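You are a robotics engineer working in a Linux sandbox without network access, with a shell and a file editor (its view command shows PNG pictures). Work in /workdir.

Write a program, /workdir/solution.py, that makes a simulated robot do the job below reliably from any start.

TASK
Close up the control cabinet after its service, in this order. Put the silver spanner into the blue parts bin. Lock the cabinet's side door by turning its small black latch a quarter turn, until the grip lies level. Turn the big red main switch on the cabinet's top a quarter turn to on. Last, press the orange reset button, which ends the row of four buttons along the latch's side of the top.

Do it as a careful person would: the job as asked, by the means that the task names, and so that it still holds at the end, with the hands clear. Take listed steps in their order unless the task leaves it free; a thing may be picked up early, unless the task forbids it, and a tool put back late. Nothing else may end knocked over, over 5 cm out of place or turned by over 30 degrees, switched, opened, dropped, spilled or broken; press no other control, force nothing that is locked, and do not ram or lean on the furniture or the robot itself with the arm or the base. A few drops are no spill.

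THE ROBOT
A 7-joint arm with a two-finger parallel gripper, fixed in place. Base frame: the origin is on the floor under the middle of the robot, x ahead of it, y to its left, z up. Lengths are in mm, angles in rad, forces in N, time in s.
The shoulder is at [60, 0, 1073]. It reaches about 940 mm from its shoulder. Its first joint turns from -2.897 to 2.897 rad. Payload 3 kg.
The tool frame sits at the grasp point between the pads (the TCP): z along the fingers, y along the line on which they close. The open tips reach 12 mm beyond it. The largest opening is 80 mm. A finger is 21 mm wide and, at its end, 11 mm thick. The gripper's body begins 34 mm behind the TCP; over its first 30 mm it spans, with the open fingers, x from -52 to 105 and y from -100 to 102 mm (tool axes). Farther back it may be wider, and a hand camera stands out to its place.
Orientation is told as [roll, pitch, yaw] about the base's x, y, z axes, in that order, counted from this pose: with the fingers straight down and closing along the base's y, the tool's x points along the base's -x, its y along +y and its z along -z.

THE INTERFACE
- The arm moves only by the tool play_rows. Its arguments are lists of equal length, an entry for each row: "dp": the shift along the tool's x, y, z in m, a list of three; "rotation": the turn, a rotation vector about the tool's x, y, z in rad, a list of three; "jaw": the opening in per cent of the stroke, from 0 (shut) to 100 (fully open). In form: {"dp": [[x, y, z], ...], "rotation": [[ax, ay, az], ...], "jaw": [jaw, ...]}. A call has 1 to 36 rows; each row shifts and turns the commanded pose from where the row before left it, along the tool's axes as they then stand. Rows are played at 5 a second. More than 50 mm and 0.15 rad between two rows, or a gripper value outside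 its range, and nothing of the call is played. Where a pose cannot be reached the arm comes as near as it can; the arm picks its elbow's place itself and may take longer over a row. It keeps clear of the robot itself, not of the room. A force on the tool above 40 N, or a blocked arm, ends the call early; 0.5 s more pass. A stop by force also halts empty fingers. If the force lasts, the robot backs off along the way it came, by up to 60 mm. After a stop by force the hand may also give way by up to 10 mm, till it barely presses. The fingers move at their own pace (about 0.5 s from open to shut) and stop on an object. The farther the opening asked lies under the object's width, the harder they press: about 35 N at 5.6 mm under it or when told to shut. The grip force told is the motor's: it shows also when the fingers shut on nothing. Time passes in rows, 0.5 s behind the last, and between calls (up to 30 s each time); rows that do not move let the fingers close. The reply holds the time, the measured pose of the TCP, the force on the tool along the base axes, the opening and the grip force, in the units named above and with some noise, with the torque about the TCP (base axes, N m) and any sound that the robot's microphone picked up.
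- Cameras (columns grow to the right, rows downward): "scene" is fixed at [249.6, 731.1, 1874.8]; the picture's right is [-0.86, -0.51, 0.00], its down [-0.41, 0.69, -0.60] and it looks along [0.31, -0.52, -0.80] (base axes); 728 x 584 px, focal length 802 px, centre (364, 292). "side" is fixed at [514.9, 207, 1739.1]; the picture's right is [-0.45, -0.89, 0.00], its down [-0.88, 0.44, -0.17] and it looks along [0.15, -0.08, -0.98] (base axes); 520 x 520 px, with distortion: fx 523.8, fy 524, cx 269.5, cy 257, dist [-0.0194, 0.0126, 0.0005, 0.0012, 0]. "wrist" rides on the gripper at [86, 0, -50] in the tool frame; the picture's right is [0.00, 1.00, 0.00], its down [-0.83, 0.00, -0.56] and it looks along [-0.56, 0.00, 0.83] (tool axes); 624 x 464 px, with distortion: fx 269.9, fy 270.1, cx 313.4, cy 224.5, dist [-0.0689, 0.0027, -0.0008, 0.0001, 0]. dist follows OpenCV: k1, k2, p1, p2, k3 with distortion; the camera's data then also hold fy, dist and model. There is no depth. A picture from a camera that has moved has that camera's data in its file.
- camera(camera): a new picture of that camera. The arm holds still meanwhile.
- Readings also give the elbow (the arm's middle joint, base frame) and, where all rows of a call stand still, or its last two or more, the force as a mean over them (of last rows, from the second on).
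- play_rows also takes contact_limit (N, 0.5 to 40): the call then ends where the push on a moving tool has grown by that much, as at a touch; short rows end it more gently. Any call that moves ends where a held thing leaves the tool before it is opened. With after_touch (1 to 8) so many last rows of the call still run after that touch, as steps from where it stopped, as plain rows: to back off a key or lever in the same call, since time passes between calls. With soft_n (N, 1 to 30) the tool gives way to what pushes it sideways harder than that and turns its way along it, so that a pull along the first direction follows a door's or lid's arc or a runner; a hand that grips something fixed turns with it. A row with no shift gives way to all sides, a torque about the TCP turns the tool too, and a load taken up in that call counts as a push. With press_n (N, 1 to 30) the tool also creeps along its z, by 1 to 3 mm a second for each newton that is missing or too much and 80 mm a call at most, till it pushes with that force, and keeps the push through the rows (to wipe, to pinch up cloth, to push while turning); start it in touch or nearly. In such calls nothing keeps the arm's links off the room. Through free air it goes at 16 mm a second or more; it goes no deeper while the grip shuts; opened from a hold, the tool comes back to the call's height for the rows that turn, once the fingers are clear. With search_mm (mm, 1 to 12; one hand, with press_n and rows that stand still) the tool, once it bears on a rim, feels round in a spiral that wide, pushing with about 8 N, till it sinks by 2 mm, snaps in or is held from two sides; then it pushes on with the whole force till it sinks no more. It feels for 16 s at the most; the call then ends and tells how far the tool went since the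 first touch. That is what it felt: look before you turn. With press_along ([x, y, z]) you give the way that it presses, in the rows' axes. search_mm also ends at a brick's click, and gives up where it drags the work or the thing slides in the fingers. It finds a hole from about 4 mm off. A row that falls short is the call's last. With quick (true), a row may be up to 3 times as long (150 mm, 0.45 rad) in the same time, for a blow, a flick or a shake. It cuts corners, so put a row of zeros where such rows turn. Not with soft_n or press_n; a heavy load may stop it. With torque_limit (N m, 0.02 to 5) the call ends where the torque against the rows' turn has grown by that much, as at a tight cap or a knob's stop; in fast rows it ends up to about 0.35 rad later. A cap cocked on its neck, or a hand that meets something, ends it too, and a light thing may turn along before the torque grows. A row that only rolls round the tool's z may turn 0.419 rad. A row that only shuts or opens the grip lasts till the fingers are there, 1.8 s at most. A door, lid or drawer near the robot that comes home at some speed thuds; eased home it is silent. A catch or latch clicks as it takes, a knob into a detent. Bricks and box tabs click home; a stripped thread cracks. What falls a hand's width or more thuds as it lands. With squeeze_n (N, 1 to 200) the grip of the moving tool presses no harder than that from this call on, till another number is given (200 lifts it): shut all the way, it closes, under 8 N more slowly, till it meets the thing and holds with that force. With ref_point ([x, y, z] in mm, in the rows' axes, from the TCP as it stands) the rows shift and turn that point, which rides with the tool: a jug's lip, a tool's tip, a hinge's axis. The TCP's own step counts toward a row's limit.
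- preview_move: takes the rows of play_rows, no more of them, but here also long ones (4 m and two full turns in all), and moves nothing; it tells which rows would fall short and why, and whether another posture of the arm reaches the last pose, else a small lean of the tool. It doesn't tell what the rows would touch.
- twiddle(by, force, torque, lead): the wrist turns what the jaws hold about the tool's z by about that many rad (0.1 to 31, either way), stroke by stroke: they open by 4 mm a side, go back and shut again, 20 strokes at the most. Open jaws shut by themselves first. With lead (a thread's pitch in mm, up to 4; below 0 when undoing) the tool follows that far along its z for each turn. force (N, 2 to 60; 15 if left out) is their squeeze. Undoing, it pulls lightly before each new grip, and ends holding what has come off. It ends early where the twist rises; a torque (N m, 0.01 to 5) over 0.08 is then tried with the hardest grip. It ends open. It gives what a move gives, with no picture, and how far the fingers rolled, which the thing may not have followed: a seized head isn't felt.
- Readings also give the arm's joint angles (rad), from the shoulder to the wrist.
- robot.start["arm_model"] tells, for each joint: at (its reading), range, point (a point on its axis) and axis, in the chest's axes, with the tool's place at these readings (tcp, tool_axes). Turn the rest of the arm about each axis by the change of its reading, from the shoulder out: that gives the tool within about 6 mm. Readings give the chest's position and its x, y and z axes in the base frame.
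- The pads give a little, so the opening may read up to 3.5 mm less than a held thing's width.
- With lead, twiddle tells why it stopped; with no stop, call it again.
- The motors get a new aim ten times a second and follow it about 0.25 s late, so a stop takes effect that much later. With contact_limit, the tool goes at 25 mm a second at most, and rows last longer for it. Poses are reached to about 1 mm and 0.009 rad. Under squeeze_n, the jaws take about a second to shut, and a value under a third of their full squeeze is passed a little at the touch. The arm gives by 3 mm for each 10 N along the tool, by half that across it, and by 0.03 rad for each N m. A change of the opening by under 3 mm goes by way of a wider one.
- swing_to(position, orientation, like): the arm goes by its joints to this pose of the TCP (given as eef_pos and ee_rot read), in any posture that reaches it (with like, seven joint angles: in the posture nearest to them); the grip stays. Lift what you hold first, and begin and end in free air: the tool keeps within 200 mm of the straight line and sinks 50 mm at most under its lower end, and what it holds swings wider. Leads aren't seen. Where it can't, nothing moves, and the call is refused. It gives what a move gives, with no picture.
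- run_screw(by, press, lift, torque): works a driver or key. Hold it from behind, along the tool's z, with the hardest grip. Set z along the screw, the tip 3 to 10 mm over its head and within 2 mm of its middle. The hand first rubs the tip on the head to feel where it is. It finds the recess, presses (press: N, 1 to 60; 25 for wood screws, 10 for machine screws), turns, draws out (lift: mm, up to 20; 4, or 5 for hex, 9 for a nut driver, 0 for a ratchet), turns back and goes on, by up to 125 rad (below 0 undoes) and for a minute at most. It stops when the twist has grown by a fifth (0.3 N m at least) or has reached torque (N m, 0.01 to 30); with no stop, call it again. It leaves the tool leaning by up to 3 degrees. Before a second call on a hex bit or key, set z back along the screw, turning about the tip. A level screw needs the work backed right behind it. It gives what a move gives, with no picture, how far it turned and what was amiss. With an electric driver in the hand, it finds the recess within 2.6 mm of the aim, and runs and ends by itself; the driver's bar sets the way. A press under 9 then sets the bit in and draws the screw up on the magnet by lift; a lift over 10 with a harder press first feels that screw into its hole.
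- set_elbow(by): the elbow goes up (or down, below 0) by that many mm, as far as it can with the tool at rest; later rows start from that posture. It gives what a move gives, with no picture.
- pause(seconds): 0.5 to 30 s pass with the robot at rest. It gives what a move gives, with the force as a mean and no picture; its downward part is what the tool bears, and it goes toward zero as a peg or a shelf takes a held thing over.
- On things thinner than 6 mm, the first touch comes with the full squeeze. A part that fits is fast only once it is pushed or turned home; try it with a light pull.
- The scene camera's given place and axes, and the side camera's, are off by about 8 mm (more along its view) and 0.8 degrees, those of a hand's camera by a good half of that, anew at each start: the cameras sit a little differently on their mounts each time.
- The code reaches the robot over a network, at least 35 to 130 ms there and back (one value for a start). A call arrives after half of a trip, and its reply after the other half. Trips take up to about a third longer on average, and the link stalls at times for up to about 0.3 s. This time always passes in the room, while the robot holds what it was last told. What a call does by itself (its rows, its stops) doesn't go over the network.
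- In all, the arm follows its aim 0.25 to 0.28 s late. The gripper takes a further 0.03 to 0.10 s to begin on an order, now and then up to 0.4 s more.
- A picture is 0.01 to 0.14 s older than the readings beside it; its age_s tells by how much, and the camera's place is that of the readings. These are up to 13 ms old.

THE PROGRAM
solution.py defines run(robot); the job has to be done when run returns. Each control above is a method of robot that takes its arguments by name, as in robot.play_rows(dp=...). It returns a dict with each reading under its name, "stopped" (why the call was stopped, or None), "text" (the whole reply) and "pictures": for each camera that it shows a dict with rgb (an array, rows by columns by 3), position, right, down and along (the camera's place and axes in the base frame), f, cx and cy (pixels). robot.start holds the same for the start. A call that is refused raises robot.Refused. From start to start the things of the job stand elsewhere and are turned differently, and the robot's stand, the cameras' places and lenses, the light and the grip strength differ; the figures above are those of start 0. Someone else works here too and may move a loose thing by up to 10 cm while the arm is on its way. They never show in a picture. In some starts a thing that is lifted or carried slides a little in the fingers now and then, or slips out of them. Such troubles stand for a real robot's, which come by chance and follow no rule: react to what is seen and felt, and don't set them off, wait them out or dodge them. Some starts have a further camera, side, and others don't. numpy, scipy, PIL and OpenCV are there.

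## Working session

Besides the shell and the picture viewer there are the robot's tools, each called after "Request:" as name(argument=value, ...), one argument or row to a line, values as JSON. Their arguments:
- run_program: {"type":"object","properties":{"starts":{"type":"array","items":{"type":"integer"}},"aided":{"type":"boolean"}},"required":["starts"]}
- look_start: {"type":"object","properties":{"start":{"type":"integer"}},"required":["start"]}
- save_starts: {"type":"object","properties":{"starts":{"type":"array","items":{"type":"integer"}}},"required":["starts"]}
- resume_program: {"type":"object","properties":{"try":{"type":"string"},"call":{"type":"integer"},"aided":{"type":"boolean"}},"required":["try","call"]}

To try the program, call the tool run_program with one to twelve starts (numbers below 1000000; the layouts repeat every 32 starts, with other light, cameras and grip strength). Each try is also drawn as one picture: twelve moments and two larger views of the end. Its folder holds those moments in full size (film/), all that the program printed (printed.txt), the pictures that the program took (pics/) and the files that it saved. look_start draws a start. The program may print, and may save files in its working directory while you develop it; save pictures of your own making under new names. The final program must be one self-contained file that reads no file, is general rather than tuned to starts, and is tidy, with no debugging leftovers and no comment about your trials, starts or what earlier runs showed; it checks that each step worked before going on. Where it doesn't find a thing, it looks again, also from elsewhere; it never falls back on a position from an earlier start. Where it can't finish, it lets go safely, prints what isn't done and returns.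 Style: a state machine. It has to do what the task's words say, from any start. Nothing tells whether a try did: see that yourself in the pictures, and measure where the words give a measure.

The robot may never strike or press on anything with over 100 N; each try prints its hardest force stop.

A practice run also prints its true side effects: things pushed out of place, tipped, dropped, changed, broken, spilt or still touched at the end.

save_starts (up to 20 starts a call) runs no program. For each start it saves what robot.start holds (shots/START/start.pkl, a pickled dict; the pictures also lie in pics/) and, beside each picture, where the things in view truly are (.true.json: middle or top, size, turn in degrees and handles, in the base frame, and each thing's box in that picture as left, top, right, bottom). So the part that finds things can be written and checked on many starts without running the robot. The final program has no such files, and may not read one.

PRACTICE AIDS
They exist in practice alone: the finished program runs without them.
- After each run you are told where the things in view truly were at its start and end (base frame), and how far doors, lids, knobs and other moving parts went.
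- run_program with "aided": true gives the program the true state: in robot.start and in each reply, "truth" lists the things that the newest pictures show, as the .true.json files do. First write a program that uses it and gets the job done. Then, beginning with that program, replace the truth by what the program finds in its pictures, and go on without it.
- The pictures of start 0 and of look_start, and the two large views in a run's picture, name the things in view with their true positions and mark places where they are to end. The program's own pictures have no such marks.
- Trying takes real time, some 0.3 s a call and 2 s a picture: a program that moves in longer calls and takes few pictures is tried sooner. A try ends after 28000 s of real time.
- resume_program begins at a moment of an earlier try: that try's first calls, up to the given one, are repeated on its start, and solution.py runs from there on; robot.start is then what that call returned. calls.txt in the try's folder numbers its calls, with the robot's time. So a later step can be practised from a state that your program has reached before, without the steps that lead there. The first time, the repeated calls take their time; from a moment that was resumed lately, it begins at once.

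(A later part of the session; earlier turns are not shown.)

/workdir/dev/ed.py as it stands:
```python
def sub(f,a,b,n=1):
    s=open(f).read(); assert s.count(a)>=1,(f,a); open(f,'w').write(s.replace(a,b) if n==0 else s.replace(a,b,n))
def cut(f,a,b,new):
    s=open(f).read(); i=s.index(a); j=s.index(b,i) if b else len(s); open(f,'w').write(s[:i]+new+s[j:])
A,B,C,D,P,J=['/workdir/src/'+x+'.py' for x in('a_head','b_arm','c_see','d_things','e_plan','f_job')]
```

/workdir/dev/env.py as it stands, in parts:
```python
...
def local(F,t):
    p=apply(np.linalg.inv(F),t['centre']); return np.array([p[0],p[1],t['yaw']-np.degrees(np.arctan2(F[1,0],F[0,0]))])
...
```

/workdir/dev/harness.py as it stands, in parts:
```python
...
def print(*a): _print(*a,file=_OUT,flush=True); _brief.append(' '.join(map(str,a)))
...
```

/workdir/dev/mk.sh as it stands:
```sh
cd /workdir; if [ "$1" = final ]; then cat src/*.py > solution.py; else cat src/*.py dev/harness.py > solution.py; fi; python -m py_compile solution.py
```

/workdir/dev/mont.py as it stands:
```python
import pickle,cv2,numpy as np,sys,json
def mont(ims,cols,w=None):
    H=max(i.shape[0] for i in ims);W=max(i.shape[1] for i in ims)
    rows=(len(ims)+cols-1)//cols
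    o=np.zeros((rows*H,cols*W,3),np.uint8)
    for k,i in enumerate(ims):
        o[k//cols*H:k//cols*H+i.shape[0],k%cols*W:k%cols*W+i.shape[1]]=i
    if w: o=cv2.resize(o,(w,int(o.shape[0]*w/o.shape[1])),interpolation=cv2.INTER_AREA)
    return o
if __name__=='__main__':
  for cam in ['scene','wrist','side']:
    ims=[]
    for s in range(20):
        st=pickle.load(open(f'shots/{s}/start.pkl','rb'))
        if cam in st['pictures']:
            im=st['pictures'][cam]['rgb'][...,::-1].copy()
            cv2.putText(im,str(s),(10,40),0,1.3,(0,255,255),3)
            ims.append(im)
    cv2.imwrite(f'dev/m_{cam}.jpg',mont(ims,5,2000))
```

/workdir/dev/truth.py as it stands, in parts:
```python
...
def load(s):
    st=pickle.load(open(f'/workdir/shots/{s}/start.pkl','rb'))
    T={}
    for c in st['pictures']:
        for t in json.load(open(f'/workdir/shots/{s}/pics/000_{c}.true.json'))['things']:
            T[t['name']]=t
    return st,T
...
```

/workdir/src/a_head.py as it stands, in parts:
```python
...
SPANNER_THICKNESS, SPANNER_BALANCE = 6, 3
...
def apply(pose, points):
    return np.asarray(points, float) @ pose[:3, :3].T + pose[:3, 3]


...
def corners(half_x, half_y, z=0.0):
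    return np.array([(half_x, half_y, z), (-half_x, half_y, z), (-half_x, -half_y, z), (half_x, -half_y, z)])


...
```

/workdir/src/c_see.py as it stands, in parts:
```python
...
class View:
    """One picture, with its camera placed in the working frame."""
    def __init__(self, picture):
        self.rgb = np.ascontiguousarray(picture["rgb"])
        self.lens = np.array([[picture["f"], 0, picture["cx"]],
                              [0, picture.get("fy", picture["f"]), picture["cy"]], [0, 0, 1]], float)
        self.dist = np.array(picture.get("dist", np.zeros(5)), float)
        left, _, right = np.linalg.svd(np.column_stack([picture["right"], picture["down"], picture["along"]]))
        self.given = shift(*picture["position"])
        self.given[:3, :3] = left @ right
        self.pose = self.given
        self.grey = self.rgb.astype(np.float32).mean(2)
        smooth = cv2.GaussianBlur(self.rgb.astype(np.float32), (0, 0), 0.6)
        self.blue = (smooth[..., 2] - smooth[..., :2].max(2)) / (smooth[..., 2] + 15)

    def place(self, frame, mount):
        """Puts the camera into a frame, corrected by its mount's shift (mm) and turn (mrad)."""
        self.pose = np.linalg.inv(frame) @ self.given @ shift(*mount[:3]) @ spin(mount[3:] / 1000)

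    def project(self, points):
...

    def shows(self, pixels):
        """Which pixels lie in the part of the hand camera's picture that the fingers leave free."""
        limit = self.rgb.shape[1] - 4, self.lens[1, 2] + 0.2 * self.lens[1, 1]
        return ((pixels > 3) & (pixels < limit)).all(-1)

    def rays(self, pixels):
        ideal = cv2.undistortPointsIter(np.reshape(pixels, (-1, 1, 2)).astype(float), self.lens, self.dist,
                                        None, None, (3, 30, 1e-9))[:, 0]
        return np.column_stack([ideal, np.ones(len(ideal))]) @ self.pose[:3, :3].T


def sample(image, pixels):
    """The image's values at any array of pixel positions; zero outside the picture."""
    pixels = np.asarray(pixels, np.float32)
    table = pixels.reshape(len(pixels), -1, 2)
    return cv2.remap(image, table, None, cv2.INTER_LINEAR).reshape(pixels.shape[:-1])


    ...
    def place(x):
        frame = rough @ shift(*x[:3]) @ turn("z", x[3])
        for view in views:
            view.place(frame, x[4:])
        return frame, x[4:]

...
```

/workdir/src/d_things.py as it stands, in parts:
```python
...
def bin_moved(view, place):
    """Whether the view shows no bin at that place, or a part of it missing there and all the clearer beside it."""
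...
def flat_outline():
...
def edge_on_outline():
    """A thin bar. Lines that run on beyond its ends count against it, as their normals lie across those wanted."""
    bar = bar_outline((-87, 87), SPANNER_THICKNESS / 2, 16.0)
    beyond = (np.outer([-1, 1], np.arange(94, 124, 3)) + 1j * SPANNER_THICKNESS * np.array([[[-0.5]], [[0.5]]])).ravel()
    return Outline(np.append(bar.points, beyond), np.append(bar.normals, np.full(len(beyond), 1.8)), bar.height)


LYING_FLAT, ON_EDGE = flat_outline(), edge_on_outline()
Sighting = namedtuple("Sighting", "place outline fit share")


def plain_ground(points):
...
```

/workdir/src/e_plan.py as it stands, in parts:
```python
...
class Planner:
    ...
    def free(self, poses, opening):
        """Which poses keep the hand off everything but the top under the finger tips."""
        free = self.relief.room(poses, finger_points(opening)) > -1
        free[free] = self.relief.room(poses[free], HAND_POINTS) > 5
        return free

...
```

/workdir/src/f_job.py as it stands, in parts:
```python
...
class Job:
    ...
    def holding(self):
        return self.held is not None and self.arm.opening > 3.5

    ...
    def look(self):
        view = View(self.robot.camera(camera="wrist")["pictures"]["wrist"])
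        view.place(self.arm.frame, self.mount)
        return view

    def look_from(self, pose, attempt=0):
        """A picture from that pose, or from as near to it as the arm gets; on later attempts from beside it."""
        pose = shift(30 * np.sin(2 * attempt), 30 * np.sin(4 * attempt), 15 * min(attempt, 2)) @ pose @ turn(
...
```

View /workdir/dev/v.jpg

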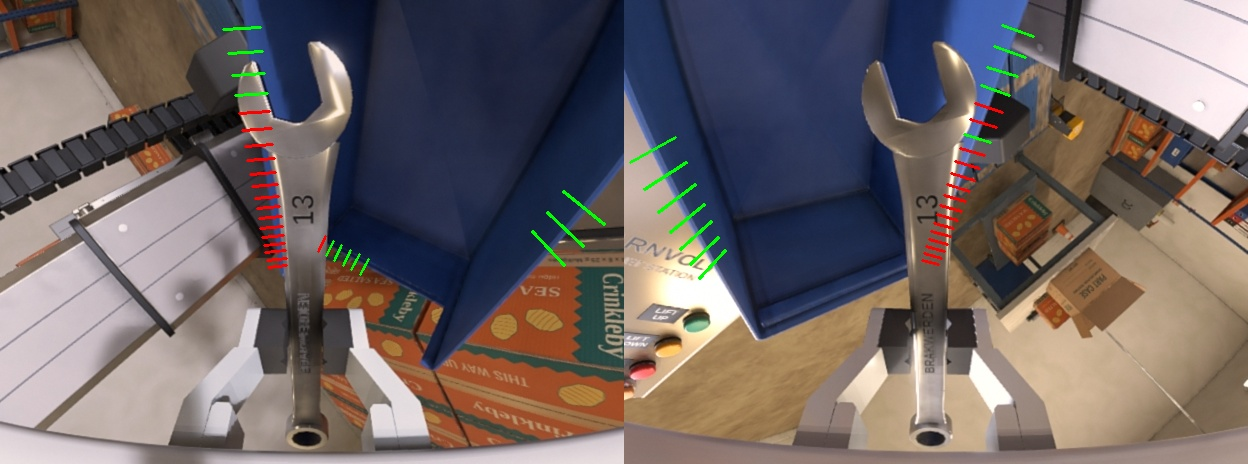

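```bash
cd /workdir; cat dev/env.py; cat dev/t12.py; ls runs/*/log.pkl | wc -l; df -h /workdir | tail -1
```

```text
import sys,pickle,glob,time,os; sys.path.insert(0,'/workdir/dev')
from truth import load,frame,starts
from mont import mont
import numpy as np
np.set_printoptions(suppress=True,linewidth=200,precision=2)
exec(compile(''.join(open(f).read() for f in sorted(glob.glob('/workdir/src/*.py'))),'sol','exec'))
def trueframe(s):
    st,T=load(s%32); o,a,_=frame(T); return shift(*o,730)@turn('z',np.round(np.degrees(a)/45)*45),T
def local(F,t):
    p=apply(np.linalg.inv(F),t['centre']); return np.array([p[0],p[1],t['yaw']-np.degrees(np.arctan2(F[1,0],F[0,0]))])
def survey(path):
    st,log=pickle.load(open(path+'/log.pkl','rb')); s=int(path.split('start')[1])
    V=[View('wrist',p) for p,_,_ in log]
    return s,V
import pickle,sys,glob,time
exec(''.join(open(f'/workdir/src/{f}.py').read() for f in('a_head','b_arm','c_see','d_things','e_plan')))
ims=[]
for r in sys.argv[1:]:
  L=pickle.load(open(f'/workdir/runs/{r}/log.pkl','rb')); tr=open(f'/workdir/runs/{r}/trace.txt').read().split('\n')
  for i,l in enumerate(tr):
    if 'bin_moved True' in l:
        k=int(tr[i-1].split()[1]); e=L[k]; v=View(e['pic']); v.place(e['frame'],e['mount']); p=e['bin']
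        votes=bin_votes(v,p); ws=[w for w in offsets(8,80) if np.linalg.norm(w)>15]; sc=[bin_votes(v,p+w).sum() for w in ws]; w=ws[np.argmax(sc)]
        print(r,k,len(votes),votes.sum(),max(sc),len(bin_votes(v,p+w)),w,tr[i-1][:150])
        im=v.rgb.copy(); pts=bin_edges()[0]
        for q,col in((p,(255,255,0)),(p+w,(255,0,0))):
            for px in v.project(apply(flat(*q),pts))[bin_outline(v,flat(*q))]: cv2.circle(im,tuple(px.astype(int)),2,col,-1)
        ims.append(im[:330])
ims=(ims+[ims[0]*0]*4)[:4]
cv2.imwrite('/workdir/dev/v.jpg',np.vstack([np.hstack(ims[i:i+2]) for i in(0,2)])[...,::-1])
101
/dev/vda        252G  5.8G   76G   8% /
```

```bash
cd /workdir; python - <<'EOF'
import sys; sys.path.insert(0,'dev')
from ed import *
sub(C,'''        self.blue = (smooth[..., 2] - smooth[..., :2].max(2)) / (smooth[..., 2] + 15)
''','''        self.blue = (smooth[..., 2] - smooth[..., :2].max(2)) / (smooth[..., 2] + 15)
        self.free = np.zeros_like(self.grey)
        self.free[4:int(self.lens[1, 2] + 0.2 * self.lens[1, 1]), 4:-4] = 1
''')
cut(C,'    def shows(self, pixels):','    def rays(self','''    def cover(self, points):
        """Marks the part of the picture that is hidden by a held thing with these corners."""
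        cv2.fillConvexPoly(self.free, cv2.convexHull(self.project(points).astype(np.int32)), 0)

    def shows(self, pixels):
        """Which pixels lie in the part of the hand camera's picture that the fingers and their load leave free."""
        return sample(self.free, pixels) > 0.5

''')
sub(J,'''        view.place(self.arm.frame, self.mount)
        return view
''','''        view.place(self.arm.frame, self.mount)
        if self.holding():
            view.cover(apply(self.arm.pose @ self.held, corners(92, 17, SPANNER_THICKNESS)))
        return view
''')
EOF
cat > dev/t15.py <<'EOF'
from env import *
rng=np.random.default_rng(0); res={0:[],1:[]}; fa={0:[],1:[]}; ims=[]
for r in sorted(glob.glob('/workdir/runs/0[23]*/log.pkl')):
    if not ('022'<=r.split('/')[-2][:3]): continue
    for k,e in enumerate(pickle.load(open(r,'rb'))):
        if e.get('held') is None or e['caller']!='unmoved' or 'parts bin' not in e['truth']: continue
        tp=local(e['frame'],e['truth']['parts bin']); place=np.array(e['bin'],float)
        if np.hypot(*(tp-place)[:2])>5 or abs((tp[2]-place[2]+180)%360-180)>5: continue
        ws=[np.array([np.cos(a),np.sin(a),0])*d for a,d in zip(rng.uniform(0,6.3,4),rng.uniform(35,100,4))]
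        for c in (0,1):
            v=View(e['pic']); v.place(e['frame'],e['mount'])
            if c: v.cover(apply(e['pose']@e['held'],corners(92,17,SPANNER_THICKNESS)))
            f=bin_moved(v,place); fa[c].append(f)
            if f: print('false alarm',c,r,k)
            # the bin "was" elsewhere: only a fair test as far as the camera's place allows
            res[c]+=[bin_moved(v,place+w) for w in ws]
        if len(ims)<6 and rng.random()<.12: ims.append((v.rgb*(0.35+0.65*v.free[...,None])).astype(np.uint8))
for c in (0,1): print(c,'false',sum(fa[c]),'of',len(fa[c]),'detected',np.mean(res[c]),len(res[c]))
cv2.imwrite('/workdir/dev/v.jpg',mont(ims,3,1400)[...,::-1])
EOF
OMP_NUM_THREADS=1 timeout 550 python dev/t15.py
```

```text
false alarm 0 /workdir/runs/036_start232/log.pkl 16
false alarm 0 /workdir/runs/036_start232/log.pkl 19
0 false 2 of 23 detected 0.967391304347826 92
1 false 0 of 23 detected 0.9347826086956522 92
```

View /workdir/dev/v.jpg

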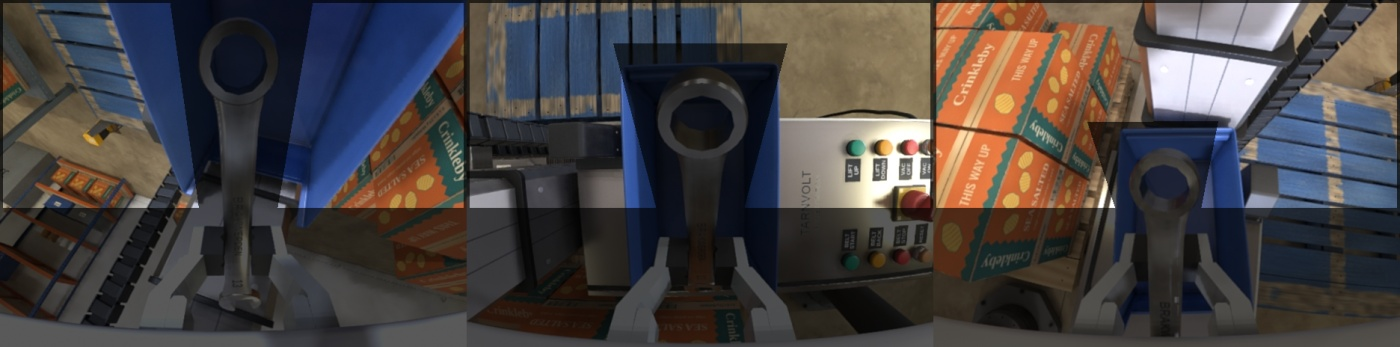

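```bash
cd /workdir; python - <<'EOF'
import sys; sys.path.insert(0,'dev')
from ed import *
cut(C,'    def cover(self, points):','    def shows(self','''    def cover(self, outline):
        """Marks the part of the picture that is hidden by a held thing with this outline."""
        cv2.fillPoly(self.free, [self.project(outline).astype(np.int32)], 0)

''')
sub(J,"corners(92, 17, SPANNER_THICKNESS)","SPANNER_COVER")
sub(D,'''LYING_FLAT, ON_EDGE = flat_outline(), edge_on_outline()
''','''LYING_FLAT, ON_EDGE = flat_outline(), edge_on_outline()
SPANNER_COVER = [(side * along, side * half, SPANNER_THICKNESS) for side in (-1, 1)
                 for along, half in ((-88, 11), (-72, 15), (-55, 10), (0, 8), (55, 10), (72, 15), (88, 11))]
''')
EOF
sed -i 's/corners(92,17,SPANNER_THICKNESS)/SPANNER_COVER/; s/rng.random()<.12/rng.random()<.25/' dev/t15.py; OMP_NUM_THREADS=1 timeout 550 python dev/t15.py
```

```text
false alarm 0 /workdir/runs/036_start232/log.pkl 16
false alarm 0 /workdir/runs/036_start232/log.pkl 19
0 false 2 of 23 detected 0.967391304347826 92
1 false 0 of 23 detected 0.9456521739130435 92
```

View /workdir/dev/v.jpg

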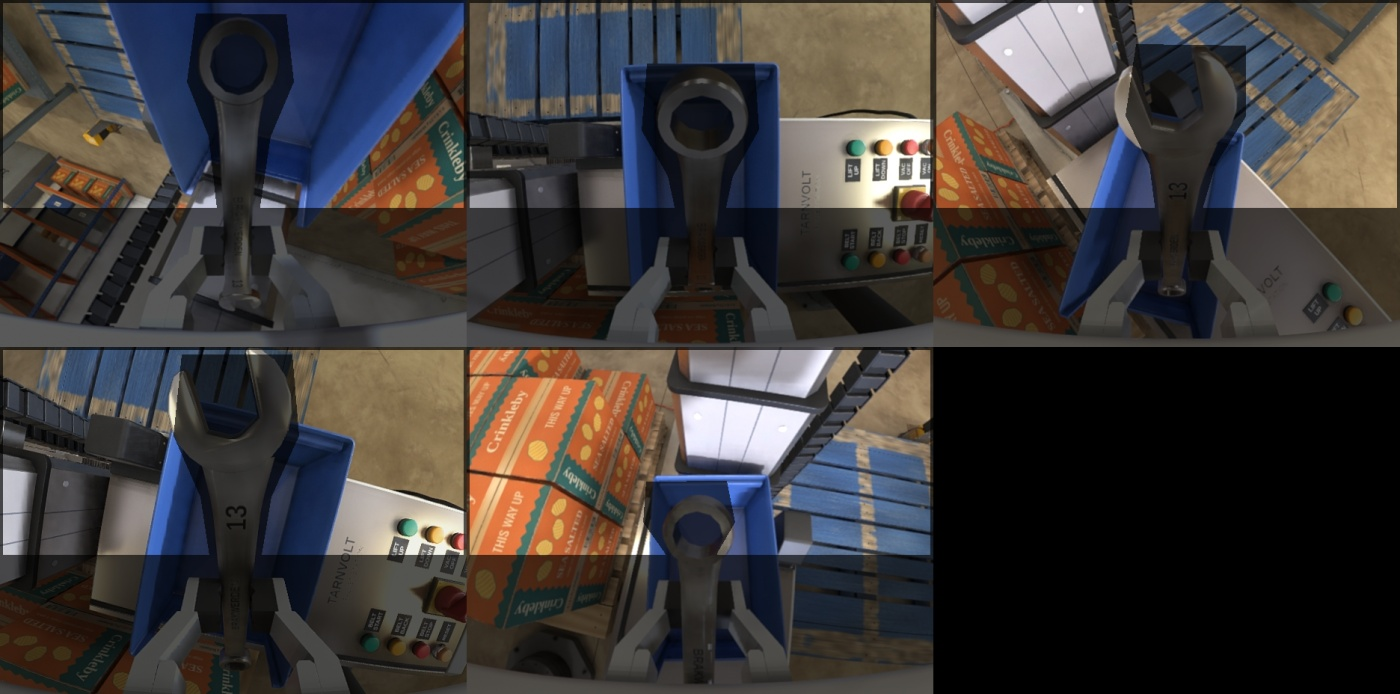

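```bash
cd /workdir; grep -h -o "the hardest at [0-9]* N" runs/0[23]*/trace.txt | sort | uniq -c; grep "limit at" runs/0[23]*/trace.txt | sed 's/ q \[[^]]*\]//; s/runs.//; s/.trace.txt: */ /' | sed "s/\['stops so far.*limit at/ LIMIT/; s/(the readings.*//" | cut -c1-170; echo; grep -c "squeeze_n': 20" runs/02[89]*/trace.txt | awk -F: '{s+=$2} END{print s/2, "grips in 028/029"}'
```

```text
    790 the hardest at 40 N
025_start22 play_ 2 {'squeeze_n': 14} [  4.4 177.5  12.9] F [-1.3, 0.0, 0.8] T 0.04 open 21.0 t 189.6  LIMIT 40 N 
026_start13 play_ 2 {'squeeze_n': 14} [ 21.  160.3  11.1] F [0.4, -0.7, 2.0] T 0.02 open 14.9 t 107.3  LIMIT 40 N 
026_start13 play_ 2 {'squeeze_n': 14} [ 20.9 159.9  11.1] F [-0.4, -0.6, 1.1] T 0.08 open 16.2 t 108.1  LIMIT 40 N 
026_start13 play_ 2 {'squeeze_n': 25} [  3.7 167.6  11.1] F [-0.1, 0.4, 2.1] T 0.02 open 20.6 t 236.8  LIMIT 40 N 
026_start13 play_ 2  [  0.8 165.9  11.2] F [-0.1, 0.3, -0.1] T 0.02 open 23.7 t 299.0  LIMIT 40 N 
026_start13 play_ 2 {'squeeze_n': 25} [ -0.  164.7  11.1] F [0.2, 0.2, 2.0] T 0.02 open 21.8 t 316.9  LIMIT 40 N 
026_start3 play_ 2  [ 66.8 161.1  13. ] F [0.1, 0.6, -0.1] T 0.14 open 13.1 G 23.6 t 282.1  LIMIT 40 N 
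029_start10 play_ 11 {'contact_limit': 3} [ -1.8 177.4  13.3] F [0.5, 0.5, 0.1] T 0.03 open 30.2 t 47.0  LIMIT 40 N 
029_start3 play_ 29 {'press_n': 6} [-30.4 207.2  17.2] F [1.2, 0.9, 1.7] T 0.05 open 0.1 t 116.7  LIMIT 40 N 
036_start231 play_ 2 {'squeeze_n': 20} [ 19.5 171.7  11.8] F [-0.6, 1.0, 1.0] T 0.03 open 13.9 t 121.3  LIMIT 40 N 

43 grips in 028/029
```

```bash
cd /workdir; sh dev/mk.sh final; awk 'length>120{print FILENAME":"FNR": "length": "$0}' solution.py; cp solution.py dev/final_v2.py; grep -c "harness" solution.py
```

```text
0
```

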